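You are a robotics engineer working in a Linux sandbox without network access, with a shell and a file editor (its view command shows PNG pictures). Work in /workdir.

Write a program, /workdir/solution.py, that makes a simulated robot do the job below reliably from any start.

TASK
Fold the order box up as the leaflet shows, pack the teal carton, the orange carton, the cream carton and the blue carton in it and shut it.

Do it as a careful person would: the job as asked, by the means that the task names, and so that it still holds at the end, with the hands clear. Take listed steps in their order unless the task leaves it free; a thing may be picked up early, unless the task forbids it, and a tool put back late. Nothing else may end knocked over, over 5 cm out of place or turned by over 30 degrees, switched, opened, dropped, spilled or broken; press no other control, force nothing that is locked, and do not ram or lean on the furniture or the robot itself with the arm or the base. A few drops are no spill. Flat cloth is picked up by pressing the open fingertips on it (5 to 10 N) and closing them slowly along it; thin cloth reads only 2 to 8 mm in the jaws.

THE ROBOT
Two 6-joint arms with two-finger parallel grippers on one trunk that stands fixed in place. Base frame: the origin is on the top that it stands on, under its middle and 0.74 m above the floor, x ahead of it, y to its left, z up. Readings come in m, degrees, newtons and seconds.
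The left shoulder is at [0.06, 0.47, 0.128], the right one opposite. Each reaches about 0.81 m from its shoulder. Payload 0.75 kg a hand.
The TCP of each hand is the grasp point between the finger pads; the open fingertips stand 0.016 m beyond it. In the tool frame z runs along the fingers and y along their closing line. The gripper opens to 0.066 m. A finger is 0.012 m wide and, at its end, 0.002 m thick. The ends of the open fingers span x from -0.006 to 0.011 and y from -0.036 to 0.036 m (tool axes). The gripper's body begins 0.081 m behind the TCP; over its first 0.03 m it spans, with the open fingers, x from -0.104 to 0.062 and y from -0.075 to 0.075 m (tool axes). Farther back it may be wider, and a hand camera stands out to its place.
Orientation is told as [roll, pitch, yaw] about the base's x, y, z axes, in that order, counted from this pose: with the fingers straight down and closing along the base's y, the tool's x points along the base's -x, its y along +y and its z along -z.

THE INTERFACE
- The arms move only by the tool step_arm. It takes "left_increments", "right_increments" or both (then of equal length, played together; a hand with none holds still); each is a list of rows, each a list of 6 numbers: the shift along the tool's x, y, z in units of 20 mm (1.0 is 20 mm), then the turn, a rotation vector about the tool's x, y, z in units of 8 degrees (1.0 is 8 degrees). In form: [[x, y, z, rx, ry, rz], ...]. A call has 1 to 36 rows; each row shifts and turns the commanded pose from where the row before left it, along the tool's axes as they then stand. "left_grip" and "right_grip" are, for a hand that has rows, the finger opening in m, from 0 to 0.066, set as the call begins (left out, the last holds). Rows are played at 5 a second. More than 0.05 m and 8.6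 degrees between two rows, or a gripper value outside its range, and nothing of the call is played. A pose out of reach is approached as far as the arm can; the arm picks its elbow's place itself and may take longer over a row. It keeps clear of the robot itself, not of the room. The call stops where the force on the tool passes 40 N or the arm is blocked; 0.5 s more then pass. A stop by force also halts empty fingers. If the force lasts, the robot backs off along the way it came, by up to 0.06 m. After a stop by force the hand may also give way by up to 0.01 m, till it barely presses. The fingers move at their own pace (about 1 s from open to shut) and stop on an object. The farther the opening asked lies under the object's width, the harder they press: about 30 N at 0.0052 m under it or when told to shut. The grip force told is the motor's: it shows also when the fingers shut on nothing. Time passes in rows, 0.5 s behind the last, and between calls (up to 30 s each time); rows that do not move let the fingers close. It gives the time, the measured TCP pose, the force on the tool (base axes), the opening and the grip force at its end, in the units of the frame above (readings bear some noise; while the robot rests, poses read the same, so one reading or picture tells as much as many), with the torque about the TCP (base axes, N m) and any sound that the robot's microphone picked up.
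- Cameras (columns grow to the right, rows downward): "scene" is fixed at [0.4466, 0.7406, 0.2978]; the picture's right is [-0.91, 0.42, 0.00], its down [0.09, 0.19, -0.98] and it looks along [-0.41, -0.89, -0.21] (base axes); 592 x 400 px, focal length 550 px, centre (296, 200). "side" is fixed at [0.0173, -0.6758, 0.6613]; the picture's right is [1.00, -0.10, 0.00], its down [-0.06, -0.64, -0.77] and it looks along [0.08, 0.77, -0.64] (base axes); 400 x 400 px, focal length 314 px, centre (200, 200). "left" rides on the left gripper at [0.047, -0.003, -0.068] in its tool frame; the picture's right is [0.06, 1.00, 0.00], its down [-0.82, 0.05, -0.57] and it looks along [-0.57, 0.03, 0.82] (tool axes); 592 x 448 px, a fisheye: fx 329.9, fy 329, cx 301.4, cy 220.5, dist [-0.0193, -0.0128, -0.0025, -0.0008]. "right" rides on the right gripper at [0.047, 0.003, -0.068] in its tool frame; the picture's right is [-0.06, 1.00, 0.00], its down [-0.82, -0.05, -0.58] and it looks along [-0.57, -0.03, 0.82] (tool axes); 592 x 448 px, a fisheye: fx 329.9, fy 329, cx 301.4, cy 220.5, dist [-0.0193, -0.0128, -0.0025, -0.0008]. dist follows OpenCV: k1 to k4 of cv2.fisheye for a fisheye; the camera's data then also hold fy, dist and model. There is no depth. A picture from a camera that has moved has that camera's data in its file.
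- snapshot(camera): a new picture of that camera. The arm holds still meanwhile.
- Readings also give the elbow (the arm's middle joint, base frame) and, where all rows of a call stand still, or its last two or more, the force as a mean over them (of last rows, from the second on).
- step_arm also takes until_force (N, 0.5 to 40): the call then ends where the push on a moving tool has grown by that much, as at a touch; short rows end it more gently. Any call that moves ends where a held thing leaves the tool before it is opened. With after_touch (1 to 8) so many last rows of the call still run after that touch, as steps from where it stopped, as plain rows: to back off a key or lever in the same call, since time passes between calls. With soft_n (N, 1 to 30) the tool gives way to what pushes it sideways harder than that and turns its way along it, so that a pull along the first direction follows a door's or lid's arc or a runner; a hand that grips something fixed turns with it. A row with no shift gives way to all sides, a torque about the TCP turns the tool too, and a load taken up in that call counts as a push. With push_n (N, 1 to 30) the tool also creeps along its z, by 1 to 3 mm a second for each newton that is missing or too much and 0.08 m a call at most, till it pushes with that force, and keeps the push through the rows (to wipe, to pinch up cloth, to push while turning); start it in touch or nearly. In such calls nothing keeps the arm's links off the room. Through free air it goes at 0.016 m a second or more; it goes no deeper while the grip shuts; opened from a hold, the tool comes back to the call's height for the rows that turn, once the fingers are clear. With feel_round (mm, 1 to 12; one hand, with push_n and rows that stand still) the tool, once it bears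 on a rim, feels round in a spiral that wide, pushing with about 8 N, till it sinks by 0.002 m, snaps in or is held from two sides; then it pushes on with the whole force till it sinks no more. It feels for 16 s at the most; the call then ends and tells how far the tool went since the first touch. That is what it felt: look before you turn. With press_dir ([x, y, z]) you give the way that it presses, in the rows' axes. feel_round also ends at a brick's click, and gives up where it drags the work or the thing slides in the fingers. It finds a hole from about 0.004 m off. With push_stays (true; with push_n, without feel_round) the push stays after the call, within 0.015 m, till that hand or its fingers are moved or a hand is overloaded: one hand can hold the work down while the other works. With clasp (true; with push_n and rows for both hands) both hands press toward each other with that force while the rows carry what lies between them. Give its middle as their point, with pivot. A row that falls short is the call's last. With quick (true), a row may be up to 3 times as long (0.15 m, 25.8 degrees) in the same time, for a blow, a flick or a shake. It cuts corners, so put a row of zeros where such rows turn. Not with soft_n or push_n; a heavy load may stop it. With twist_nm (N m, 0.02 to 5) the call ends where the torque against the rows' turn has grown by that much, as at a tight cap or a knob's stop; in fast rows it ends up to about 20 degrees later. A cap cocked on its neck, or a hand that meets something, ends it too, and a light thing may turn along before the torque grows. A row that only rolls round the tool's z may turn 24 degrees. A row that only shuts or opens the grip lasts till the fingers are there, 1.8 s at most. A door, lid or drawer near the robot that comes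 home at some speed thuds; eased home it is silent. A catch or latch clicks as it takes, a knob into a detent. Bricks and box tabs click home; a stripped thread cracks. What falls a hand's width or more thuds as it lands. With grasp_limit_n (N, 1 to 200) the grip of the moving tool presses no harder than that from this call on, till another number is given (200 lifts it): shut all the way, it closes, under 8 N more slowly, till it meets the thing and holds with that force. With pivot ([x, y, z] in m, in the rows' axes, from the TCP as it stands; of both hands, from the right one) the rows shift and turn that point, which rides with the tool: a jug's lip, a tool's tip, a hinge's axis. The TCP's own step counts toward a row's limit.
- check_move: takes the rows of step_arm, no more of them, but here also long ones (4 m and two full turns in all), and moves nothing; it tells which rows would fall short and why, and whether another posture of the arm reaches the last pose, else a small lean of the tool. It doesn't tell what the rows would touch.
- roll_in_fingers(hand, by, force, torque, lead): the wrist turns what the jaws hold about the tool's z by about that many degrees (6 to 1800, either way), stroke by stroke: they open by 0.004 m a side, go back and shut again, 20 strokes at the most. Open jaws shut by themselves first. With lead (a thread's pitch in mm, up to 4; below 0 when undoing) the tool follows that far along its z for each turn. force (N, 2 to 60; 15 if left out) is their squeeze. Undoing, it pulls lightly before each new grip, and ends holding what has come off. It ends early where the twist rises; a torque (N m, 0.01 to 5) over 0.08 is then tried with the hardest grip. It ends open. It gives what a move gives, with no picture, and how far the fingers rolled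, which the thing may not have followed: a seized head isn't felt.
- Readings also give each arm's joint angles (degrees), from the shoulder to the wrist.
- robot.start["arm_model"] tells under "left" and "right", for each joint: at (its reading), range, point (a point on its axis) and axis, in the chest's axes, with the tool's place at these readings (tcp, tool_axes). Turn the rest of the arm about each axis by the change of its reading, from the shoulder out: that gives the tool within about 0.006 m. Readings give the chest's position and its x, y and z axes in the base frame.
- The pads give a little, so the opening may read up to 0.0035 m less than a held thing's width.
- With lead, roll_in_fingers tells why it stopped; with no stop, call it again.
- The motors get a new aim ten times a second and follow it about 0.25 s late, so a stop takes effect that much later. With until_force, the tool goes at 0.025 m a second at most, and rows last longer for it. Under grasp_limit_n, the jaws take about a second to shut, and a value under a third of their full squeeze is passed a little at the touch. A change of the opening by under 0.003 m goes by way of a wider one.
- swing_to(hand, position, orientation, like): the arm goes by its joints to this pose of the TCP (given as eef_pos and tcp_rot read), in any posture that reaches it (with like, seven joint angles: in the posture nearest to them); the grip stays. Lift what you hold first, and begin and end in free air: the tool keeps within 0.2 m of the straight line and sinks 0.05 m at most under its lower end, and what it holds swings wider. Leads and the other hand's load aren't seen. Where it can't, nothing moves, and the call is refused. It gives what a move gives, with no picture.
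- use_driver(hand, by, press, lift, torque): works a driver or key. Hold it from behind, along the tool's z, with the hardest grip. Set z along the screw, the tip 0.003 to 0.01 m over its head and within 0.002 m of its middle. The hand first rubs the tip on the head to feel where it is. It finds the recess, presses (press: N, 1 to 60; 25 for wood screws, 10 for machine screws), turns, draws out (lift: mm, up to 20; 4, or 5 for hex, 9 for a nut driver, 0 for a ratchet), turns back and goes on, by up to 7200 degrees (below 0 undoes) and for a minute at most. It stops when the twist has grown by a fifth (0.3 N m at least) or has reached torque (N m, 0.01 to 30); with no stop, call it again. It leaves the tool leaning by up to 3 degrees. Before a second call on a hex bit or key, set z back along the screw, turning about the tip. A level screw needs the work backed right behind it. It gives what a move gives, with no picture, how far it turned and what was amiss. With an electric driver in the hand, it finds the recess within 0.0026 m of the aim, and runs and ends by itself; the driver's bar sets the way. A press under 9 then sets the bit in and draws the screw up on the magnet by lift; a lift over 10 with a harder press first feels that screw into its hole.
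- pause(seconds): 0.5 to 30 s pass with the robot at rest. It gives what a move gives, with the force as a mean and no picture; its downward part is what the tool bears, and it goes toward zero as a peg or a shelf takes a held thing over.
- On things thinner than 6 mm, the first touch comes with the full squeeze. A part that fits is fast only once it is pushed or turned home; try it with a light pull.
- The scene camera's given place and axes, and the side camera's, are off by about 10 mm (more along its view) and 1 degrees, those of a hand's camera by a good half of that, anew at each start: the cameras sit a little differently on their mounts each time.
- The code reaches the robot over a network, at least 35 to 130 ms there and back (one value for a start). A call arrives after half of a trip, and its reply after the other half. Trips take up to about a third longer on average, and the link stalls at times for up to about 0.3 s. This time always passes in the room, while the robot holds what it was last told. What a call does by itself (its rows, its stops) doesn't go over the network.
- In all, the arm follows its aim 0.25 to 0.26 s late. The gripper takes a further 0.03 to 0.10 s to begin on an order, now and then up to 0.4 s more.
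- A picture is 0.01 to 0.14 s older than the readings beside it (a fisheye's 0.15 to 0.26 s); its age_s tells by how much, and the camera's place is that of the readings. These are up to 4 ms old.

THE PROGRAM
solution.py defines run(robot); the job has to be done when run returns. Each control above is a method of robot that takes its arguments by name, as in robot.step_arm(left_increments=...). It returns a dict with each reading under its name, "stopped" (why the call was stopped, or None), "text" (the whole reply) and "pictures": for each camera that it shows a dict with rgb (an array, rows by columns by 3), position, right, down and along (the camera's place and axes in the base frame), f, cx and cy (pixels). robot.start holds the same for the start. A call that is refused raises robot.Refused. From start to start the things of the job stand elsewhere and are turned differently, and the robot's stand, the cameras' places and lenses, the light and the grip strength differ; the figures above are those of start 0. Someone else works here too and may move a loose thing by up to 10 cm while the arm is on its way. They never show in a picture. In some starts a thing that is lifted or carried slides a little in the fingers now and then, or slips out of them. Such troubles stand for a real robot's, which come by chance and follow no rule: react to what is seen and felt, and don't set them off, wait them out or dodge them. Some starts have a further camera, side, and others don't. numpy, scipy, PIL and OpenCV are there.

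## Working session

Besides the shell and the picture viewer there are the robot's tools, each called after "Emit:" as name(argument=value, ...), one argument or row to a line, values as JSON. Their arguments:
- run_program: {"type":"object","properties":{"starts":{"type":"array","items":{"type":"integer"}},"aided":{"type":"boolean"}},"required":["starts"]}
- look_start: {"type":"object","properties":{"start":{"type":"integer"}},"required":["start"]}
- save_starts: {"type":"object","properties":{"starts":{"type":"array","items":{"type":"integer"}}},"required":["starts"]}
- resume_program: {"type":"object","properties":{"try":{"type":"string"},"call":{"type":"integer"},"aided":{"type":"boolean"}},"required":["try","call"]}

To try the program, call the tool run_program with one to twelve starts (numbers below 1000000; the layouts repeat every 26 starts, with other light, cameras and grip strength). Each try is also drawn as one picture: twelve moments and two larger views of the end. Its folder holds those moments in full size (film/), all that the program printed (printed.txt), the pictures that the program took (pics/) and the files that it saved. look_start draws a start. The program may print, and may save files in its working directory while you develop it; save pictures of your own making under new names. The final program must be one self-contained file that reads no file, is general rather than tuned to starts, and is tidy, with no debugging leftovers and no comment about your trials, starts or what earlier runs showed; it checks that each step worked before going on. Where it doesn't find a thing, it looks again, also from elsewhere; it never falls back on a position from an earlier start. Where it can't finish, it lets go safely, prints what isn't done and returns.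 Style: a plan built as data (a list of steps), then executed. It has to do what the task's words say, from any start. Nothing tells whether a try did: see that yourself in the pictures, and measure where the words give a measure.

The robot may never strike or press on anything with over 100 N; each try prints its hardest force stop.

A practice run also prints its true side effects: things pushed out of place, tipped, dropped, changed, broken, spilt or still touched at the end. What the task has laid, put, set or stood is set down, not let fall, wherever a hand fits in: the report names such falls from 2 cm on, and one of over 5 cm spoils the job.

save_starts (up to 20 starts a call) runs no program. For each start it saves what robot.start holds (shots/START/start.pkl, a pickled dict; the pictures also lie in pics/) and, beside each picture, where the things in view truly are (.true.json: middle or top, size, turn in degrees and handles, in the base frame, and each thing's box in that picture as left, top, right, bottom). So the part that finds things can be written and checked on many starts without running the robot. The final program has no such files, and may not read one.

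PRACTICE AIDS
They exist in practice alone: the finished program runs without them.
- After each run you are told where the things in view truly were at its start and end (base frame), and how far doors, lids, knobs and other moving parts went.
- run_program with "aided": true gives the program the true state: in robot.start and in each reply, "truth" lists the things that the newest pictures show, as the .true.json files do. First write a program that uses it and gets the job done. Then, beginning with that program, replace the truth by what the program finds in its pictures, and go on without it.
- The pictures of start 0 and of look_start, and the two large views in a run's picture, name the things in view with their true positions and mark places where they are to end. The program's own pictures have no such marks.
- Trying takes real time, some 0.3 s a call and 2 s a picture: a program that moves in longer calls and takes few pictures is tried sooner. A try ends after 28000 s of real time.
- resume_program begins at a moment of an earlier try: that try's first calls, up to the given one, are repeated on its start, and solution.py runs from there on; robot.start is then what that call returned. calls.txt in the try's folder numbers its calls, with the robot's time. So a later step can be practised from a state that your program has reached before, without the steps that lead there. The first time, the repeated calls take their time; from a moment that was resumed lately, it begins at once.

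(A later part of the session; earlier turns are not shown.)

```bash
cd /workdir; cat dev/p4_vision.py dev/p3_box.py
```

```text
# ---------------------------------------------------------------- seeing

class View:
    """A picture of a hand camera, with the readings of its arm."""

    def __init__(self, picture, arm, other):
        self.arm, self.q, self.way, self.width, self.pivot = arm, arm.q.copy(), arm.way.copy(), arm.width, arm.tip.p
        self.torque = arm.weight_torque(self.q)
        self.rgb = np.asarray(picture["rgb"]).astype(np.float32)
        self.focal, self.centre = np.array([picture["f"], picture["fy"]]), np.array([picture["cx"], picture["cy"]])
        self.dist = np.asarray(picture["dist"], float)
        self.grey = gaussian_filter(self.rgb.mean(axis=2), 0.6)
        self.white = float(np.percentile(self.rgb.min(axis=2), 92))
        dark = gaussian_filter(self.rgb.max(axis=2), 1.0) < max(45.0, 0.36 * self.white)
        dark = cv2.morphologyEx(dark.astype(np.uint8), cv2.MORPH_OPEN, np.ones((15, 15), np.uint8))
        self.dark, self.hidden = cv2.dilate(dark, np.ones((11, 11), np.uint8)), self.hidden_by(other)
        self.light = np.where(self.hidden[..., None], np.nan, np.log(cv2.GaussianBlur(self.rgb, None, 0.7) + 12))

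    def hidden_by(self, other):
        """Where the fingers, what they hold, the other arm and the lens's rim are in the picture."""
        mask, seen = np.ones(self.grey.shape, np.uint8), self.camera().inv()
        cv2.circle(mask, self.centre.astype(int).tolist(), 335, 0, -1)
        for arm in (self.arm, other):
            points = arm_points(arm, arm.q, arm.tip, arm.width)
            *fingers, body, load, forearm = np.split(points, np.cumsum([len(FINGER), len(FINGER), len(BODY), len(arm.load)]))
            ends = [arm.tip @ [[x, side * (arm.width / 2 + y), 0] for x in (-0.005, 0.005) for y in (0, 0.002)] for side in (1, -1)]
            for part in [*map(np.vstack, zip(fingers, ends)), load] + [body, forearm] * (arm is other):
                part = seen @ part
                part = part[part[:, 2] > 0.3 * np.linalg.norm(part, axis=1)]
                if len(part):
                    cv2.fillConvexPoly(mask, cv2.convexHull(self.pixels(part).astype(np.int32)), 1)
        return cv2.dilate(mask, np.ones((7, 7), np.uint8))

    def camera(self, errors=None):
        arm = self.arm
        errors = arm.errors if errors is None else errors
        return arm.chain(self.q + arm.deviation(self.torque, self.way, errors))[0].shifted(errors[24:]) @ arm.mount(errors)

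    def pixels(self, points):
        """Pixels of points in the camera's frame."""
        off = np.hypot(points[..., 0], points[..., 1]) + 1e-12
        angle = np.arctan2(off, points[..., 2])
        square, k = np.minimum(angle, 1.2) ** 2, self.dist
        radius = angle * (1 + square * (k[0] + square * (k[1] + square * (k[2] + square * k[3]))))
        return self.centre + self.focal * points[..., :2] * (radius / off)[..., None]

    def rays(self, pixels):
        lens = np.array([[self.focal[0], 0, self.centre[0]], [0, self.focal[1], self.centre[1]], [0, 0, 1]])
        flat = cv2.fisheye.undistortPoints(np.asarray(pixels, float).reshape(-1, 1, 2), lens, self.dist).reshape(-1, 2)
        return np.c_[flat, np.ones(len(flat))]

    @staticmethod
    def sample(image, pixels, outside=np.nan, order=1):
        return map_coordinates(image, [pixels[..., 1], pixels[..., 0]], order=order, cval=outside)

    def from_above(self, grid):
        """Colours seen at the places of a grid in the base frame, and where there is a free view."""
        pixels = self.pixels(self.camera().inv() @ grid).astype(np.float32)
        colours = cv2.remap(self.rgb, pixels[..., 0], pixels[..., 1], cv2.INTER_LINEAR)
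        return colours, self.sample(self.dark, pixels, outside=1, order=0) == 0

    def tint_at(self, grid):
        """Red and blue against green at the places of a grid in the base frame, and where they can be seen."""
        light = cv2.remap(self.light, self.pixels(self.camera().inv() @ grid).astype(np.float32), None, cv2.INTER_LINEAR,
                          borderValue=[np.nan] * 3)
        return np.nan_to_num(light[..., ::2] - light[..., 1:2]), np.isfinite(light[..., 0])

    def steps(self, pixels, ways):
        """By how much the light falls along lines through pixels, in each colour."""
        places = pixels[:, None] + ways[:, None] * np.arange(-REACH - 1, REACH + 2)[:, None]
        if not len(places):
            return np.zeros((0, len(ACROSS), 3))
        light = cv2.remap(self.light, places.astype(np.float32), None, cv2.INTER_LINEAR, borderValue=[np.nan] * 3)
        return np.nan_to_num(light[:, :-2] - light[:, 2:])


def finger_corners(view, side):
    """The two corners of one open fingertip (side -1: at the picture's left), in pixels."""
    light = gaussian_filter(view.rgb.max(axis=2), 0.7)
    roll = rot_z(3.4 if view.arm.name == "left" else -3.4)[:2, :2]
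    shape = np.array([[60 * side, 26], [0, 0], [-4 * side, 29], [20 * side, 88]]) @ roll.T

    def along_edges(shape):
        rows = []
        for i in range(3):
            length = np.linalg.norm(shape[i + 1] - shape[i])
            way = (shape[i + 1] - shape[i]) / length
            rows += [(*(shape[i] + way * t), -side * way[1], side * way[0], i) for t in np.arange(5, length - 4, 2.0)]
        rows = np.array(rows)
        return rows[:, :2], rows[:, 2:4], rows[:, 4]

    points, normals, _ = along_edges(shape)
    shifts = np.stack(np.meshgrid(np.arange(-60, 61, 2) + 301 + side * 118, np.arange(96, 230, 2)), -1).reshape(-1, 1, 2)
    outer, inner = (np.log(view.sample(light, shifts + points + k * normals, 0) + 15) for k in (3, -3))
    score = np.minimum(outer - inner, 0.6).mean(axis=1)
    if score.max() < 0.45:
        return None
    shape = shape + shifts[score.argmax(), 0]
    reach = np.arange(-6, 6.1, 0.25)
    for _ in range(2):
        points, normals, edge = along_edges(shape)
        profile = view.sample(light, points[:, None] + normals[:, None] * reach[:, None], 0)
        found = points + normals * reach[2:-2][(profile[:, 4:] - profile[:, :-4]).argmax(axis=1)][:, None]
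        lines = [cv2.fitLine(found[edge == i].astype(np.float32), cv2.DIST_HUBER, 0.3, 0.01, 0.01).ravel() for i in range(3)]
        for i, (a, b) in enumerate(zip(lines, lines[1:]), 1):
            shape[i] = a[2:] + a[:2] * np.linalg.lstsq(np.array([a[:2], -b[:2]]).T, b[2:] - a[2:], rcond=None)[0][0]
        for i, line in ((0, lines[0]), (3, lines[2])):
            shape[i] = line[2:] + line[:2] * ((shape[i] - line[2:]) @ line[:2])
    return shape[1:3]


def fingertips_in_camera(view):
    """The middle of the open fingertips in the camera's frame, or None."""
    corners = [finger_corners(view, side) for side in (-1, 1)]
    if corners[0] is None or corners[1] is None:
        return None
    across, middles = view.arm.nominal_mount.R[1] * view.width, []
    for a, b in zip(view.rays(corners[0]), view.rays(corners[1])):
        depth = np.linalg.lstsq(np.array([-a, b]).T, across, rcond=None)[0]
        middles.append((a * depth[0] + b * depth[1]) / 2)
    return np.mean(middles, axis=0) if abs(np.linalg.norm(middles[0] - middles[1]) - 0.0104) < 0.001 else None


def find_blank(views):
    """Rough pose of the flat blank: where its outline best covers what is white on the table."""
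    cell = 0.004
    xs, ys = np.arange(-0.45, 0.75, cell), np.arange(-0.6, 0.6, cell)
    grid = np.stack([*np.meshgrid(xs, ys), np.full((len(ys), len(xs)), CARD)], -1)
    votes = np.zeros(grid.shape[:2], np.float32)
    for view in views:
        colours, free = view.from_above(grid)
        least = colours.min(axis=2)
        near = np.linalg.norm(grid - view.camera().p, axis=2) < 0.7
        white = np.percentile(least[free & near], 93)
        votes += (free & near) * np.where((least > 0.68 * white) & (least > 0.75 * colours.max(axis=2)), 1, -1)
    votes, best, half = np.clip(votes, -1, 1).astype(np.float32), (-np.inf, None), 82
    for yaw in np.arange(-180, 180, 3.0):
        mask = np.zeros((2 * half + 1,) * 2, np.uint8)
        for *_, outline in PANELS.values():
            cv2.fillPoly(mask, [np.round((outline @ rot_z(yaw)[:2, :2].T / cell + half) * 8).astype(np.int32)], 1, shift=3)
        template = 2.0 * mask - cv2.dilate(mask, np.ones((13, 13), np.uint8))
        score = cv2.matchTemplate(votes, template.astype(np.float32), cv2.TM_CCORR) / np.abs(template).sum()
        row, column = np.unravel_index(score.argmax(), score.shape)
        if score.max() > best[0]:
            best = (score.max(), on_table(xs[column + half], ys[row + half], yaw))
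    return best[1] if best[0] > 0.4 else None


def fit_flat(view, box, searches=(24, 14, 8, 4, 3)):
    """Pose of the camera in the frame of the flat blank and its information matrix; None if the edges do not fit."""
    points, outward, along = (part[BOX.face == 1] for part in (BOX.place, -BOX.inward, BOX.along))
    camera = box.inv() @ view.camera()
    for search in searches:
        seen = camera.inv()
        pixels = view.pixels(seen @ points)
        normal = (view.pixels(seen @ (points + along * 1e-4)) - pixels)[:, ::-1] * [1, -1]
        normal *= np.sign(((view.pixels(seen @ (points + outward * 1e-4)) - pixels) * normal).sum(axis=1))[:, None]
        normal /= np.linalg.norm(normal, axis=1)[:, None] + 1e-12
        reach = np.arange(-search - 1, search + 1.1, 0.25)
        profile = view.sample(view.grey, pixels[:, None] + normal[:, None] * reach[:, None])
        drop = np.nan_to_num(profile[:, :-8] - profile[:, 8:])
        best = drop.argmax(axis=1)
        found = pixels + normal * reach[4:-4][best][:, None]
        free = view.sample(view.dark, pixels, outside=1, order=0) == 0
        use = free & (view.sample(view.dark, found, outside=1, order=0) == 0) & (drop.max(axis=1) > 0.08 * view.white)
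        use &= (best > 0) & (best < drop.shape[1] - 1)
        if use.sum() < 60:
            return None

        def nudged(x):
            return Pose(camera.p + x[:3], exp_rot(x[3:]) @ camera.R)

        def misses(x):
            return np.r_[((view.pixels(nudged(x).inv() @ points[use]) - found[use]) * normal[use]).sum(axis=1),
                         x * search * [20, 20, 20, 5, 5, 5]]

        fit = least_squares(misses, np.zeros(6), loss="cauchy", f_scale=search * 0.15, x_scale=0.01, max_nfev=15)
        camera = nudged(fit.x)
    view.share = (np.abs(fit.fun[:-6]) < 0.8).sum() / free.sum()
    return (camera, fit.jac.T @ fit.jac) if view.share > 0.55 else None


def calibrate(arms, sightings, tips, box):
    """Fits the arms' errors and the pose of the blank to sightings: (view, camera, information). Also gives their misses."""
    count = len(ERROR_SPREAD)
    floor = np.diag(np.r_[[0.0005] * 3, np.radians([0.12] * 3)] ** 2)
    weights = [np.linalg.cholesky(np.linalg.inv(0.5 * np.linalg.inv(info) + floor)).T for *_, info in sightings]

    def unpack(x):
        errors = dict(zip(arms, x[:-3].reshape(-1, count) * ERROR_SPREAD))
        return errors, on_table(*(np.r_[box.p[:2], box.yaw] + x[-3:] * [0.01, 0.01, 2]))

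    def misses(x):
        errors, blank = unpack(x)
        rows = []
        for (view, camera, _), weight in zip(sightings, weights):
            model = blank.inv() @ view.camera(errors[view.arm])
            rows.append(weight @ np.r_[model.p - camera.p, log_rot(model.R @ camera.R.T)])
        rows += [(arm.mount(errors[arm]) @ np.median(tips[arm], axis=0) - TIP - [0, 0, 0.0003]) / 0.0004 for arm in arms if tips[arm]]
        return np.concatenate(rows + [x[:-3]])

    first = np.concatenate([arm.errors / ERROR_SPREAD for arm in arms] + [np.zeros(3)])
    fit = least_squares(misses, first, loss="soft_l1", f_scale=2.0, max_nfev=8)
    errors, blank = unpack(fit.x)
    for arm in arms:
        arm.errors = errors[arm]
        arm.goal = arm.true_tool(arm.q_goal, arm.way) @ Pose(TIP)
    return blank, np.abs(fit.fun[:6 * len(sightings)]).reshape(-1, 6).max(axis=1)


def tints(views, xs, blocks):
    """How blue the table looks in each view along lines of x; nan where it is hidden or where one of the blocks lies."""
    grid = np.stack(np.broadcast_arrays(xs[:, None], np.arange(-0.33, 0.33, 0.004), 0.0), axis=-1)
    bare = np.min([gaps_to_block(grid, *block) for block in blocks], axis=0) > 0.012
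    seen = [view.from_above(grid) for view in views]
    return np.ma.masked_invalid([np.where(free & bare, np.log((colours[..., 2] + 8) / (colours[..., 0] + 8)), np.nan)
                                 for colours, free in seen])


def find_table_edge(views, x, way, blocks):
    """The first line from x on at which the colour changes all along."""
    xs = x + way * np.arange(0.07, 0.4, 0.004)
    tint = np.ma.hstack(tints(views, xs, blocks))
    steps = np.abs(np.ma.median(tint[4:] - tint[:-4], axis=1)).filled(0) > 0.16
    return xs[steps.argmax() + 3]

# ---------------------------------------------------------------- the box
# Box frame: the origin lies under the middle of the floor, u (x) runs to the box's right, v (y) toward its lid.

CARD, SPACING = 0.003, 0.003  # the card's thickness; the distance between marks on an edge
HALF_WIDTH, HALF_DEPTH, WALL = 0.0965, 0.0715, 0.048


def mirrored(half):
    return half + [(-u, v) for u, v in half[::-1]]


def make_panels():
    """name: (parent, point on the crease, axis that folds it up, outline counter-clockwise), lying flat, in m."""
    panels = {
        "floor": (None, (0, 71.5), (-1, 0), mirrored([(96.5, -71.5), (96.5, 71.5)])),
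        "front": ("floor", (0, -71.5), (-1, 0), mirrored([(97, -119.6), (97, -71.5)])),
        "top": ("front", (0, -119.6), (-1, 0), mirrored([(94.3, -126.6), (94.3, -119.6)])),
        "inner": ("top", (0, -126.6), (-1, 0), mirrored(
            [(37, -172.6), (38, -175.8), (69, -175.8), (70, -172.6), (90.8, -172.6), (94, -126.6)])),
        "back": ("floor", (0, 71.5), (1, 0), mirrored([(96.5, 71.5), (96.5, 119.6)])),
        "lid": ("back", (0, 119.6), (1, 0), mirrored([(92.2, 119.6), (92.2, 252.7)])),
        "flap": ("lid", (0, 252.7), (1, 0), mirrored([(86.8, 252.7), (75.5, 292.3)])),
    }
    right = {
        "side": ("floor", (96.5, 0), (0, -1), [(96.5, -68.3), (144.5, -68.3), (144.5, 68.3), (96.5, 68.3)]),
        "front ear": ("side", (0, -68.3), (-1, 0),
                      [(99.8, -128.4), (132.5, -128.4), (142.6, -108.3), (142.6, -68.3), (99.8, -68.3)]),
        "back ear": ("side", (0, 68.3), (1, 0),
                     [(99.6, 68.3), (142.6, 68.3), (142.6, 104), (132.4, 123.8), (99.6, 123.8)]),
        "wing": ("lid", (92.2, 0), (0, -1),
                 [(92.2, 126), (100, 127.5), (108, 133), (120, 146), (132, 169.5), (132, 230), (92.2, 245.8)]),
    }
    for name, (parent, point, axis, outline) in right.items():
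        for side, sign in (("right ", 1), ("left ", -1)):
            panels[side + name] = (side + parent if parent == "side" else parent, (point[0] * sign, point[1]),
                                   (axis[0], axis[1] * sign), [(u * sign, v) for u, v in outline[::sign]])
    return {name: (parent, np.r_[np.array(point) / 1000, CARD / 2], np.r_[axis, 0.0], np.array(outline) / 1000)
            for name, (parent, point, axis, outline) in panels.items()}


PANELS = make_panels()
CREASES = list(PANELS)[1:]
SLOTS = [np.array([(a, -67), (a, -62.7), (b, -62.7), (b, -67)]) / 1000 for a, b in ((35.8, 71.5), (-71.5, -35.8))]


class Shape:
    """A thing of flat panels that creases join, with marks along its edges; its tint is red and blue against green, and a tolerance.

    Its state is x, y, z (m), its yaw and the angles of its creases (degrees). A mark lies on a cut edge, at the upper face (1) or
    the lower (-1), or on a crease (0); inward leads from it into its panel, beyond along the cut or into the neighbouring panel."""

    def __init__(self, panels, thickness, holes=(), tint=None):
        self.panels, self.thickness, self.tint = panels, thickness, tint
        self.turns = np.eye(len(panels), dtype=bool)  # for each panel, the creases that move it
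        names, rows = list(panels), []
        for number, (name, (parent, _, _, outline)) in enumerate(panels.items()):
            upper = names.index(parent or name)
            self.turns[number] |= self.turns[upper]
            creases = {child: (p[:2], [x[1], -x[0]]) for child, (up, p, x, _) in panels.items() if up and name in (up, child)}
            for ring in [outline, *(() if parent else holes)]:
                for a, b in zip(ring, np.roll(ring, -1, axis=0)):
                    length = np.linalg.norm(b - a)
                    along = np.r_[b - a, 0] / length
                    inward = np.cross(UP, along)
                    on = [child for child, (p, normal) in creases.items() if np.abs(([a, b] - p) @ normal).max() < 1e-4]
                    faces = [(upper, 0, -inward)] * (name in on) if on else [(number, 1, -UP), (number, -1, UP)]
                    rows += [(number, other, face, np.r_[a, (1 + face) * thickness / 2] + along * t, along, inward, beyond)
                             for t in np.arange(SPACING, length - 0.002, SPACING) for other, face, beyond in faces]
        self.panel, self.neighbour, self.face, self.place, self.along, self.inward, self.beyond = map(np.array, zip(*rows))
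        self.low, self.high = ([np.r_[end(outline, axis=0), z] for *_, outline in panels.values()]
                               for end, z in ((np.min, 0), (np.max, thickness)))

    def poses(self, state):
        """Where each panel's flat outline goes."""
        poses = {None: Pose(state[:3], rot_z(state[3]))}
        for (name, (parent, point, axis, _)), angle in zip(self.panels.items(), np.radians(state[4:])):
            R = turn(axis, angle)
            poses[name] = poses[parent] @ Pose(point - R @ point, R)
        return [poses[name] for name in self.panels]

    def blocks(self, poses):
        return list(zip(poses, self.low, self.high))


def block_shape(size, tint=None):
    """A block that tips over its near edge."""
    outline = np.array([(-1, -1), (1, -1), (1, 1), (-1, 1)]) * size[:2] / 2
    return Shape({"block": (None, np.r_[0, -size[1] / 2, 0], np.eye(3)[0], outline)}, size[2], tint=tint)


def box_state(box, angles):
    """Creases that are left out lie flat. The floor's angle is that by which the box tips over its back crease."""
    return np.r_[box.p, box.yaw, [angles.get(name, 0.0) for name in PANELS]]


def panel_poses(angles):
    return dict(zip(PANELS, BOX.poses(box_state(Pose([0, 0, 0]), angles))))


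BOX = Shape(PANELS, CARD, SLOTS)

# The cartons: length, width and height, and the place of each in the box.
CARTONS = {"teal": (0.058, 0.042, 0.02), "orange": (0.062, 0.04, 0.018), "cream": (0.05, 0.036, 0.018), "blue": (0.054, 0.04, 0.02)}
PLACES = {name: Pose([u, v, CARD], rot_z(90)) for name, u, v in (
    ("teal", -0.037, -0.024), ("orange", 0.037, -0.022), ("cream", 0.037, 0.0398), ("blue", -0.037, 0.0378))}
TINTS = {"teal": (-0.8, 0.02, 0.35), "orange": (0.8, -1.1, 0.55), "cream": (0.02, -0.13, 0.09), "blue": (-0.38, 0.55, 0.25)}
SHAPES = {name: block_shape(size, TINTS[name]) for name, size in CARTONS.items()}
TRAY = block_shape((0.17, 0.2, 0.009), (-0.05, 0.1, 0.13))
LEAFLET = block_shape((0.42, 0.3, 0.001))
```

```bash
cd /workdir; sed -n 1,269p dev/p2_arm.py; sed -n 1,30p dev/p1_base.py
```

```text
# ---------------------------------------------------------------- arms

JOINTS = [0, 1, 3, 4, 5, 6]  # the third reading is no joint
UPPER_ARM, FOREARM, HAND_LENGTH, CRANK = 0.3059, 0.3, 0.2, np.radians(11.24)


class Arm:
    """One arm: its chain of joints, where it truly is for given readings, and how it trails its command."""

    def __init__(self, name, start):
        model, chest = start["arm_model"][name], np.array(start["chest position"])
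        self.name = name
        self.at = np.radians(np.array(model["at"])[JOINTS])
        self.points = np.array(model["point"])[JOINTS] + chest
        self.axes = np.array(model["axis"])[JOINTS]
        self.axes /= np.linalg.norm(self.axes, axis=1)[:, None]
        self.limits = np.radians(np.array(model["range"])[JOINTS]) + np.radians([2.5, -2.5])
        self.rest = Pose(np.array(model["tcp"]) + chest, nearest_rotation(np.array(model["tool_axes"]).T))
        self.shoulder = self.chain(np.zeros(6))[2][1]
        side = 1 if name == "left" else -1
        self.nominal_mount = Pose([0.047, -0.003 * side, -0.068], rot_z(90 - 3.4 * side) @ rot_x(-35.1))
        self.errors = np.zeros(len(ERROR_SPREAD))
        self.trailing, self.doubt = TRAILING.copy(), np.array([np.diag(row ** 2) for row in TRAILING_SPREAD])
        self.way, self.load = np.zeros(6), np.zeros((0, 3))  # way: how each joint moved last; load: points round a thing in the hand
        self.read(start)
        self.resync()

    def chain(self, q):
        """Tool pose, joint axes and joint points for joint angles q."""
        R, t, axes, points = np.eye(3), np.zeros(3), np.empty((6, 3)), np.empty((6, 3))
        for i in range(6):
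            axes[i], points[i] = R @ self.axes[i], R @ self.points[i] + t
            R = R @ turn(self.axes[i], q[i] - self.at[i])
            t = points[i] - R @ self.points[i]
        return Pose(t, R) @ self.rest, axes, points

    def weight_torque(self, q):
        """Rough torque of the arm's own weight about each joint."""
        tool, axes, points = self.chain(q)
        masses = [(1.0, (points[1] + points[2]) / 2, 1), (0.8, (points[2] + points[4]) / 2, 3),
                  (0.9, (points[4] + tool.p) / 2 - 0.01 * tool.R[:, 0], 5)]
        torque = np.zeros(6)
        for mass, centre, last in masses:
            lever = centre - points[:last + 1]
            torque[:last + 1] += 9.8 * mass * (lever[:, 0] * axes[:last + 1, 1] - lever[:, 1] * axes[:last + 1, 0])
        return torque

    @staticmethod
    def deviation(torque, way, errors):
        """How far the true joint angles lie from their readings: offset, flex and play."""
        return errors[:6] + errors[12:18] * torque - errors[18:24] * way

    def mount(self, errors=None):
        errors = self.errors if errors is None else errors
        return Pose(self.nominal_mount.p + errors[6:9], exp_rot(errors[9:12]) @ self.nominal_mount.R)

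    def true_tool(self, q, way):
        return self.chain(q + self.deviation(self.weight_torque(q), way, self.errors))[0].shifted(self.errors[24:])

    def solve(self, tool, q):
        """Joint angles near q that put the chain's tool at a pose, and what is left over."""
        q = q.copy()
        for _ in range(40):
            now, axes, points = self.chain(q)
            miss = np.r_[tool.p - now.p, 0.2 * log_rot(tool.R @ now.R.T)]
            if np.abs(miss).max() < 2e-6:
                break
            jac = np.vstack([np.cross(axes, now.p - points).T, 0.2 * axes.T])
            step = np.linalg.solve(jac.T @ jac + 1e-6 * np.eye(6), jac.T @ miss)
            q += step * min(1.0, 0.3 / np.abs(step).max())
        return q, np.linalg.norm(miss)

    def joints_for(self, tip, q, way):
        """Readings at which the fingertips truly stand at a pose."""
        off = self.deviation(self.weight_torque(q), way, self.errors)
        true, miss = self.solve(tip.shifted(-self.errors[24:]) @ Pose(-TIP), q + off)
        q = true - self.deviation(self.weight_torque(true), way, self.errors)
        if miss > 1e-3 or np.any(q < self.limits[:, 0]) or np.any(q > self.limits[:, 1]):
            raise Trouble(f"the {self.name} arm does not reach {np.round(tip.p, 3)} (joints {np.degrees(q).round()})")
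        return q

    def postures(self, P, R):
        """Rough joint angles along runs of fingertip places and axes, for the better wrist flip, and their margin in degrees."""
        sign, wrist = self.axes[0, 2], P + R @ (-TIP - [0, 0, HAND_LENGTH]) - self.shoulder
        bend = np.arccos(np.clip(((wrist ** 2).sum(axis=-1) - UPPER_ARM ** 2 - FOREARM ** 2) / (2 * UPPER_ARM * FOREARM), -1, 1))
        lift = (np.arctan2(np.hypot(wrist[..., 0], wrist[..., 1]), wrist[..., 2])
                - np.arctan2(FOREARM * np.sin(bend), UPPER_ARM + FOREARM * np.cos(bend)))
        heading = np.arctan2(wrist[..., 1], wrist[..., 0])
        c, s, C, S = (f(angle)[..., None] for angle in (heading, lift + bend) for f in (np.cos, np.sin))
        outward, y = c * R[..., 0, :] + s * R[..., 1, :], c * R[..., 1, :] - s * R[..., 0, :]
        x, z = C * outward - S * R[..., 2, :], S * outward + C * R[..., 2, :]
        q = np.stack([sign * heading, lift - CRANK, bend + CRANK, sign * np.arctan2(y[..., 2], x[..., 2]),
                      np.arccos(np.clip(z[..., 2], -1, 1)), sign * np.arctan2(z[..., 1], -z[..., 0])], axis=-1)
        q = wrap(np.array([q, q * [1, 1, 1, 1, -1, 1] + np.pi * np.array([0, 0, 0, 1, 0, 1])]), 2 * np.pi)
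        q[..., 1:, :] = q[..., :1, :] + np.cumsum(wrap(np.diff(q, axis=-2), 2 * np.pi), axis=-2)
        margin = np.minimum(q - self.limits[:, 0], self.limits[:, 1] - q).min(axis=-1)
        margin = np.degrees(np.minimum(margin, np.minimum(np.abs(q[..., 4]) - 0.22, bend / 2 - 0.1)).min(axis=-1))
        flipped = np.diff(np.minimum(margin, 25) - np.abs(q[..., 3]).max(axis=-1), axis=0)[0] > 0
        return np.where(flipped[..., None, None], q[1], q[0]), np.where(flipped, margin[1], margin[0])

    def joints_along(self, *tips):
        return self.postures(np.array([tip.p for tip in tips]), np.array([tip.R for tip in tips]))[0]

    def read(self, reply):
        name = self.name
        self.reading = Pose(reply[name + "_eef_pos"],
                            Rotation.from_euler("xyz", reply[name + "_tcp_rot"], degrees=True).as_matrix() @ DOWN)
        self.angles = reply[name + "_joint angles"]
        q = np.radians(np.array(self.angles)[JOINTS])
        self.q = (q + self.solve(self.reading, q)[0]) / 2
        self.force = np.array(reply[name + "_wrist_force"])
        self.width = reply[name + "_grip_width"]
        self.squeeze = reply[name + "_grasp_force"]

    def resync(self):
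        """Takes the measured pose as the commanded one."""
        self.command, self.q_command, self.q_goal = self.reading, self.q.copy(), self.q.copy()
        self.goal = self.tip

    @property
    def tip(self):
        return self.true_tool(self.q, self.way) @ Pose(TIP)

    def effort(self, tip, q):
        """How far the soft joints have to be led on for the fingertips to exert their push."""
        _, axes, points = self.chain(q)
        return np.cross(axes, tip.p - points) @ tip.push / STIFFNESS

    def commands_for(self, tips):
        """Joint commands that lead the fingertips through poses, ahead by the friction and the sag."""
        q, way, anchor, plan = self.q_goal, self.way, self.q_goal + self.effort(self.goal, self.q_goal), []
        for tip in tips:
            q = self.joints_for(tip, q, way)
            led = q + self.effort(tip, q)
            moved = np.abs(led - anchor) > np.radians(0.12)
            way, anchor = np.where(moved, np.sign(led - anchor), way), np.where(moved, led, anchor)
            plan.append((tip, q, way, led + self.lead(q, way)))
        return plan

    def causes(self, q, way):
        torque = self.weight_torque(q)
        return np.c_[way, way * np.abs(torque), torque, np.ones(6)]

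    def lead(self, q, way):
        """How far the command has to be ahead of the joints, for their friction and their sag."""
        return (self.trailing * self.causes(q, way)).sum(axis=1)

    def learn_trailing(self):
        """Updates the lead from how far the arm has come to rest behind its command in free air."""
        self.doubt[:, 3, 3] += np.radians(0.06) ** 2
        causes = self.causes(self.q, self.way)
        spread = np.einsum("ijk,ik->ij", self.doubt, causes)
        gain = spread / ((spread * causes).sum(axis=1) + np.radians(0.22) ** 2)[:, None]
        self.trailing += gain * np.clip(self.q_command - self.q - self.lead(self.q, self.way), -0.015, 0.015)[:, None]
        self.doubt -= gain[:, :, None] * spread[:, None]


# For each joint: friction, friction per N m, sag per N m and a constant.
TRAILING = np.radians([[0.28, 0, 0, 0], [0.3, 0.05, -0.12, 0], [0.38, 0.03, -0.14, 0], [0.12, 0, -0.3, 0], [0.12, 0, 0, 0], [0.28, 0, 0, 0]])
TRAILING_SPREAD = np.radians([[0.12, 0.02, sag, 0.2] for sag in (0, 0.05, 0.06, 0.2, 0.2, 0)])
STIFFNESS = np.array([95.0, 250.0, 240.0, 70.0, 80.0, 40.0])  # N m per radian
# Joint offsets, the camera's shift and turn on its mount, flex per N m, play, and the shift of the arm's foot.
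ERROR_SPREAD = np.r_[np.radians([1.0, 1.0, 1.0, 2.0, 2.0, 2.0]), [0.005] * 3, np.radians([0.7] * 3),
                     np.radians([0.01, 0.05, 0.1, 0.4, 0.4, 0.1]), np.radians([0.1, 0.05, 0.05, 0.15, 0.15, 0.15]), [0.002] * 3]


class Rig:
    """Both arms, moved through true fingertip poses."""

    def __init__(self, robot):
        self.robot = robot
        self.arms = {name: Arm(name, robot.start) for name in HANDS}
        self.clicks = 0

    def call(self, control, **arguments):
        try:
            return getattr(self.robot, control)(**arguments)
        except self.robot.Refused as refusal:
            raise Trouble(f"the robot refuses: {refusal}") from None

    def take(self, reply):
        self.clicks += reply["text"].count("click")
        for arm in self.arms.values():
            arm.read(reply)
        return reply

    def move(self, paths, grip=None, pace=0.02, swing=6.0, wait=0, **options):
        """Leads each arm in paths through its list of poses, in step."""
        tips = {arm: [] for arm in paths}
        last = {arm: arm.goal for arm in paths}
        for i in range(max(len(path) for path in paths.values())):
            aims = {arm: path[min(i, len(path) - 1)] for arm, path in paths.items()}
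            gaps = np.array([[*last[arm].gap(aims[arm]), np.linalg.norm(aims[arm].push - last[arm].push),
                              np.ptp(arm.joints_along(last[arm], aims[arm]), axis=0).max()] for arm in paths])
            count = max(1, int(np.ceil((gaps / [pace, swing, 6.5, 0.18]).max() - 1e-6)))
            for arm in paths:
                tips[arm] += [last[arm].toward(aims[arm], k / count) for k in range(1, count + 1)]
            last = aims
        plans = {arm: arm.commands_for(tips[arm] + [last[arm]] * wait) for arm in paths}
        for first in range(0, len(next(iter(plans.values()))), 32):
            self.play({arm: plan[first:first + 32] for arm, plan in plans.items()}, grip or {}, options)

    def play(self, plans, grip, options):
        """Sends one call. A card that slips from between the fingers ends it early; the rest is then sent anew."""
        call = dict(options)
        runs = {arm: [arm.command] + [arm.chain(row[3])[0] for row in plan] for arm, plan in plans.items()}
        gaps = np.array([[a.gap(b) for a, b in zip(run, run[1:])] for run in runs.values()])
        counts = (gaps / [0.049, 8.5]).max(axis=(0, 2)).astype(int) + 1
        for arm, run in runs.items():
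            aims = [a.toward(b, k / count) for a, b, count in zip(run, run[1:], counts) for k in range(count)] + run[-1:]
            steps = [a.inv() @ b for a, b in zip(aims, aims[1:])]
            call[arm.name + "_increments"] = [np.r_[step.p / 0.02, np.degrees(log_rot(step.R)) / 8].tolist() for step in steps]
            if arm in grip:
                call[arm.name + "_grip"] = float(grip[arm])
        reply = self.call("step_arm", **call)
        for arm, plan in plans.items():
            arm.command, (arm.goal, arm.q_goal, arm.way, arm.q_command) = runs[arm][-1], plan[-1]
        self.take(reply)
        slipped = re.search(r"row (\d+).*held thing left", reply["stopped"] or "")
        if slipped and not any(len(arm.load) for arm in plans):
            rest = {arm: plan[np.searchsorted(np.cumsum(counts[:-1]), int(slipped[1])):] for arm, plan in plans.items()}
            for arm in self.arms.values():
                arm.command = arm.reading
                rest.setdefault(arm, [(arm.goal, arm.q_goal, arm.way, arm.q_command)] * max(map(len, rest.values())))
            return self.play(rest, grip, options)
        if reply["stopped"] or "out of reach" in reply["text"]:
            for arm in self.arms.values() if reply["stopped"] else plans:
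                arm.resync()
            raise Trouble(f"a move was cut short: {reply['stopped'] or 'out of reach'}")
        for arm in plans:
            if np.abs(arm.q - arm.q_goal).max() > 0.2:
                arm.q_goal = arm.joints_for(arm.goal, arm.q, arm.way)

    def swing_to(self, arm, command):
        """Sends an arm through free air to a joint command; from then on, its commanded pose is a known one."""
        aim = arm.chain(command)[0]
        angles = Rotation.from_matrix(aim.R @ DOWN).as_euler("xyz", degrees=True)
        try:
            reply = self.take(self.call("swing_to", hand=arm.name, position=aim.p.tolist(), orientation=angles.tolist(),
                                        like=np.insert(np.degrees(command), 2, 0).tolist()))
        except Trouble as trouble:
            print('   !!', trouble)
            rows = np.linspace(arm.q_command, command, 2 + int(np.abs(command - arm.q_command).max() / 0.07))[1:]
            for first in range(0, len(rows), 12):
                self.play({arm: [(arm.goal, q, arm.way, q) for q in rows[first:first + 12]]}, {}, {})
            return
        if reply["stopped"] or np.abs(arm.q - command).max() > 0.2:
            for each in self.arms.values():
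                each.resync()
            raise Trouble(f"the {arm.name} arm did not arrive: {reply['stopped']}")
        arm.command, arm.q_command = aim, command

    def sync(self, arm):
        arm.resync()
        self.swing_to(arm, arm.q + arm.lead(arm.q, np.zeros(6)))

    def swing(self, arm, tip, q):
        """Goes by the joints to a fingertip pose, in the posture nearest to q."""
        q = arm.joints_for(tip, q, arm.way)
        way = np.where(np.abs(q - arm.q) > 0.02, np.sign(q - arm.q), arm.way)
        self.swing_to(arm, q + arm.lead(q, way))
        arm.goal, arm.q_goal, arm.way = tip, q, way

    def pause(self, seconds):
        self.take(self.call("pause", seconds=seconds))

    def picture(self, camera):
        return self.call("snapshot", camera=camera)["pictures"][camera]
import collections
import contextlib
import copy
import itertools
import re

import numpy as np
import cv2
from scipy.ndimage import gaussian_filter, map_coordinates, maximum_filter, maximum_filter1d
from scipy.optimize import least_squares
from scipy.spatial import cKDTree
from scipy.spatial.transform import Rotation

HANDS = ("left", "right")
DOWN = np.diag([-1.0, 1.0, -1.0])
UP = np.array([0.0, 0.0, 1.0])
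TIP = np.array([0.0038, 0.0, 0.016])  # middle of the fingertips, in the tool frame
OPEN = 0.066


class Trouble(Exception):
    """A step that cannot be finished."""


class Moved(Trouble):
    """A thing that is no longer where a step was planned for it."""


# ---------------------------------------------------------------- geometry
```

```bash
cd /workdir; sed -n 1,140p dev/p5_room.py; cat tmp/ed.py; cat tmp/e3.py
```

```text
# ---------------------------------------------------------------- room to move

def shell(low, high, heights, top_low=None, top_high=None):
    """Points on a tapered block of the hand; mm, across the fingertip frame and up from the fingertips."""
    sizes = np.r_[np.subtract(high, low), heights[1] - heights[0]]
    parts = np.stack(np.meshgrid(*(np.linspace(0, 1, int(size / 19) + 2) for size in sizes)), axis=-1).reshape(-1, 3)
    parts = parts[(parts % 1 == 0).any(axis=1)]
    a, b = (foot + np.subtract(top or foot, foot) * parts[:, 2:] for foot, top in ((low, top_low), (high, top_high)))
    return np.c_[a + (b - a) * parts[:, :2], -heights[0] - sizes[2] * parts[:, 2]] / 1000


FINGER = np.vstack([shell((-8, 0.5), (7, 4.5), (7, 65), (-32, 6), (23, 27)), shell((-32, 6), (23, 27), (77, 90), (-22, 8), (15, 27))])
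BODY = np.vstack([shell((-30, -75), (16, 75), (90, 117)), shell((-45, -16), (28, 16), (132, 150)),
                  shell((-127, -27), (-45, 27), (110, 157)), shell((15, -11), (60, 11), (80, 110)),
                  [(0.04 * np.cos(a), 0.04 * np.sin(a), -h) for a in np.arange(0, 6.2, 0.63) for h in np.arange(0.165, 0.25, 0.02)]])
FINGERS = 2 * len(FINGER)
MAST = [((0, 0, 0), (0, 0, 0.08), 0.046), ((0, 0, 0.09), (-0.2, 0, 0.59), 0.022)]
FEET = [(Pose([0.06, 0.4425 * side, 0]), np.array([-0.117, -0.101, -1]), np.array([0.117, 0.101, 0.1])) for side in (1, -1)]
ROOMY, TIGHT = 0.02, 0.004
GUARD = 0.057  # radius round a forearm that the robot keeps the other arm out of


def hand_points(width):
    """Points on the fingers, then on the hand's body, in the fingertip frame."""
    finger = FINGER + [0, width / 2, 0]
    return np.vstack([finger, finger * [1, -1, 1], BODY])


def arm_points(arm, q, tip, width, girth=0.046):
    _, axes, joints = arm.chain(q)
    ring = girth * np.array([turn(axes[3], angle) @ axes[2] for angle in np.arange(0, 6, 0.45)])
    forearm = joints[2] + np.arange(0, 1.1, 0.06)[:, None, None] * (joints[4] - joints[2]) + ring
    return np.vstack([tip @ hand_points(width), tip @ arm.load, forearm.reshape(-1, 3)])


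def gaps_to_rod(points, a, b, radius):
    along, off = np.subtract(b, a), points - a
    return np.linalg.norm(off - np.clip(off @ along / (along @ along), 0, 1)[..., None] * along, axis=-1) - radius


def gaps_to_block(points, pose, low, high):
    inside = (points - pose.p) @ pose.R
    off = np.maximum(np.maximum(low - inside, inside - high), 0)
    return np.sqrt(np.einsum("...i,...i", off, off))


def gap_between(points, others):
    return min(cKDTree(others).query(points, distance_upper_bound=2 * ROOMY)[0].min(), 2 * ROOMY)


def panel_blocks(box, angles):
    return dict(zip(PANELS, BOX.blocks(BOX.poses(box_state(box, angles)))))


def box_points(angles):
    """Points round all panels, in the box frame."""
    return np.vstack([pose @ np.linspace([*a, CARD / 2], [*b, CARD / 2], int(np.linalg.norm(b - a) / 0.025) + 1, endpoint=False)
                      for name, pose in panel_poses(angles).items() for a, b in zip(PANELS[name][3], np.roll(PANELS[name][3], -1, 0))])


class Room:
    """The distance from any place to what stands round the box, and the stretch of x in which the table is."""
    CELL, LOW, HIGH = 0.004, np.array([-0.34, -0.62, 0.0]), np.array([0.7, 0.62, 0.32])

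    def __init__(self, blocks, table):
        self.blocks, self.tray, self.table = blocks, blocks[0][0], table
        xs, ys, zs = (np.arange(a, b, self.CELL) for a, b in zip(self.LOW, self.HIGH))
        self.field = np.empty((len(xs), len(ys), len(zs)), np.float32)
        for field, x in zip(self.field, xs):
            points = np.stack(np.broadcast_arrays(x, ys[:, None], zs), axis=-1)
            mast = [np.where(points[..., 2] > 0.014, gaps_to_rod(points, *rod), 1) for rod in MAST]  # flat card slides under it
            field[:] = np.min(mast + [gaps_to_block(points, *foot) for foot in FEET]
                              + [2 * gaps_to_block(points, *block) for block in blocks], axis=0)

    def gaps(self, points, frame=Pose([0, 0, 0])):
        """Distances at points that are given in a frame."""
        cells = points.reshape(-1, 3) @ np.float32(frame.R.T / self.CELL) + np.float32((frame.p - self.LOW) / self.CELL + 0.5)
        return self.field.take(np.ravel_multi_index(cells.astype(int).T, self.field.shape, mode="clip")).reshape(points.shape[:-1])

    def for_box(self, box, points, borne):
        """Room round the box's points; 0 unless the table bears certain others."""
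        x = (box @ borne)[:, 0]
        return self.gaps(points, box).min() if self.table[0] < x.min() and x.max() < self.table[1] else 0.0


class Reach:
    """One way for a hand to do a job: the fingertip poses that mark it (box frame), the opening and a style."""

    def __init__(self, poses, width, cost=0.0, **style):
        self.poses, self.width, self.cost = poses, width, cost
        self.__dict__.update(style)


class Ways:
    """The reaches that keep clear of the box, which passes through states meanwhile. The fingers may touch some panels.

    A help is given since a certain pose of the working hand. Both hands may have to bear a push in some direction."""

    def __init__(self, angles, push, reaches, states, touched, since=0):
        self.push, self.since = push, since
        P, R = (np.array([[getattr(pose, part) for pose in reach.poses] for reach in reaches]) for part in "pR")
        points = np.array([hand_points(reach.width) for reach in reaches])[:, None] @ R.swapaxes(2, 3) + P[:, :, None]
        room = np.minimum(ROOMY, points[:, :, FINGERS:, 2].min(axis=(1, 2)))
        for i, state in enumerate(states):
            for name, block in panel_blocks(Pose([0, 0, 0]), {**angles, **state}).items():
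                gaps = gaps_to_block(points[:, min(i, P.shape[1] - 1)], *block)
                room = np.minimum(room, 2 * gaps[:, FINGERS:].min(axis=1))
                if name not in touched:
                    room = np.minimum(room, (1.2 if "side" in name else 4) * gaps[:, :FINGERS].min(axis=1))
        keep = room > TIGHT
        self.reaches, self.room, self.P, self.R = [r for r, k in zip(reaches, keep) if k], room[keep], P[keep], R[keep]
        self.points, self.cost = points[keep].astype(np.float32), np.array([reach.cost for reach in self.reaches])

    def rate(self, arm, box, room, wanted=True):
        """The least room of each reach, in m; a degree to a joint's limit counts as a millimetre."""
        lever = np.abs((box @ self.P[:, 1] - arm.shoulder) @ np.cross(UP, box.R @ self.push))  # the first joint is the softest
        least = np.where(wanted, np.minimum(self.room, (0.47 - lever) / 7), 0)
        use = least > TIGHT
        least[use] = np.minimum(least[use], arm.postures(box @ self.P[use], box.R @ self.R[use])[1] / 1000)
        use = least > TIGHT
        least[use] = np.minimum(least[use], room.gaps(self.points[use], box).min(axis=(1, 2), initial=1))
        return least

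    def take(self, number, arm, box):
        """A reach as an arm would do it; None if the robot's own guard round its feet would stop it."""
        reach = copy.copy(self.reaches[number])
        reach.arm, tips = arm, [box @ pose for pose in reach.poses]
        reach.q = arm.joints_along(*tips)
        reach.points = [arm_points(arm, q, tip, reach.width, GUARD) for q, tip in zip(reach.q, tips)]
        as_read = np.vstack([arm.chain(q - arm.errors[:6])[0] @ (TIP + hand_points(reach.width)) for q in reach.q])
        return reach if min(gaps_to_block(as_read, *foot).min() for foot in FEET) > 0.002 else None


class Task:
    """The ways of a working hand, and those of the other hand for each help that it gives, for the box with certain angles."""

    def __init__(self, angles, work, *helps, borne=(), hands=HANDS, push=(0, 0, 0), fetching=False):
        self.work, *self.helps = (Ways(angles, push, *ways) for ways in (work, *helps))
def sub(f,a,b):
    s=open(f).read(); assert s.count(a)==1,(f,a,s.count(a)); open(f,'w').write(s.replace(a,b))
def between(f,a,b,new):
    s=open(f).read(); i=s.index(a); j=s.index(b,i) if b else len(s); open(f,'w').write(s[:i]+new+s[j:])
import sys;sys.path.insert(0,'dev')
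from vlib import *
import devlib
from multiprocessing import Pool
def one(run):
    D=[loadv(f) for f in files(run)[:22]];L=next(d for d in D if d['step']);S=[d for d in D if not d['step']]
    S=[S[0],S[1],S[-2],S[-1]];V=[]
    for d in S:
        v=prep(d);d['A'].errors=(L['A'] if L['A'].name==d['A'].name else L['O']).errors;V.append(v)
    flat=list(panel_blocks(L['box'],{}).values());o=run;way=np.sign(L['box'].R[0,1])
    for n,shape,t in [('tray',TRAY,L['ttray'])]+[(n,SHAPES[n],L['tcart'][n]) for n in CARTONS]:
        devlib.DEBUG=G=[];t0=time.time();p=find_thing(shape,V,flat);G=np.array(G).reshape(-1,7)
        near=np.hypot(*(G[:,4:6]-t.p[:2]).T)<.012;right=near&(np.abs(wrap(G[:,6]-t.yaw,180))<10)
        b=lambda s:np.round(G[s][(G[s,0]*G[s,3]).argmax(),:4],1).tolist() if s.any() else None
        o+=f'\n   {n} '+(f'e{np.hypot(*(p.p-t.p)[:2])*1e3:.0f},{wrap(p.yaw-t.yaw,180):.0f}' if p else 'NONE')+f' {time.time()-t0:.1f}s right{b(right)} near{b(near&~right)} far{b(~near)}'
    t0=time.time();blk=find_leaflet(V[2:],L['box'],way);o+=f'\n   leaflet {time.time()-t0:.1f}s'
    P=blk[0];ims=[]
    for v in V[2:]:
        img=overlay(v)
        for a,b in((( -.21,-.15),(.21,-.15)),((-.21,-.15),(-.21,.15)),((.21,-.15),(.21,.15))):
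            cv2.polylines(img,[v.pixels(v.camera().inv()@P@np.linspace([*a,0],[*b,0],20)).astype(np.int32)],False,(0,255,0),2)
        ims.append(cv2.resize(label(img,run),None,fx=.5,fy=.5,interpolation=cv2.INTER_AREA))
    return o,ims
if __name__=='__main__':
    runs=[r.split('/')[-1] for a in sys.argv[1:] for r in sorted(glob.glob('runs/'+a))]
    R=Pool(2).map(one,runs)
    for o,_ in R: print(o)
    sheet(sum([i for _,i in R],[]),6)
```

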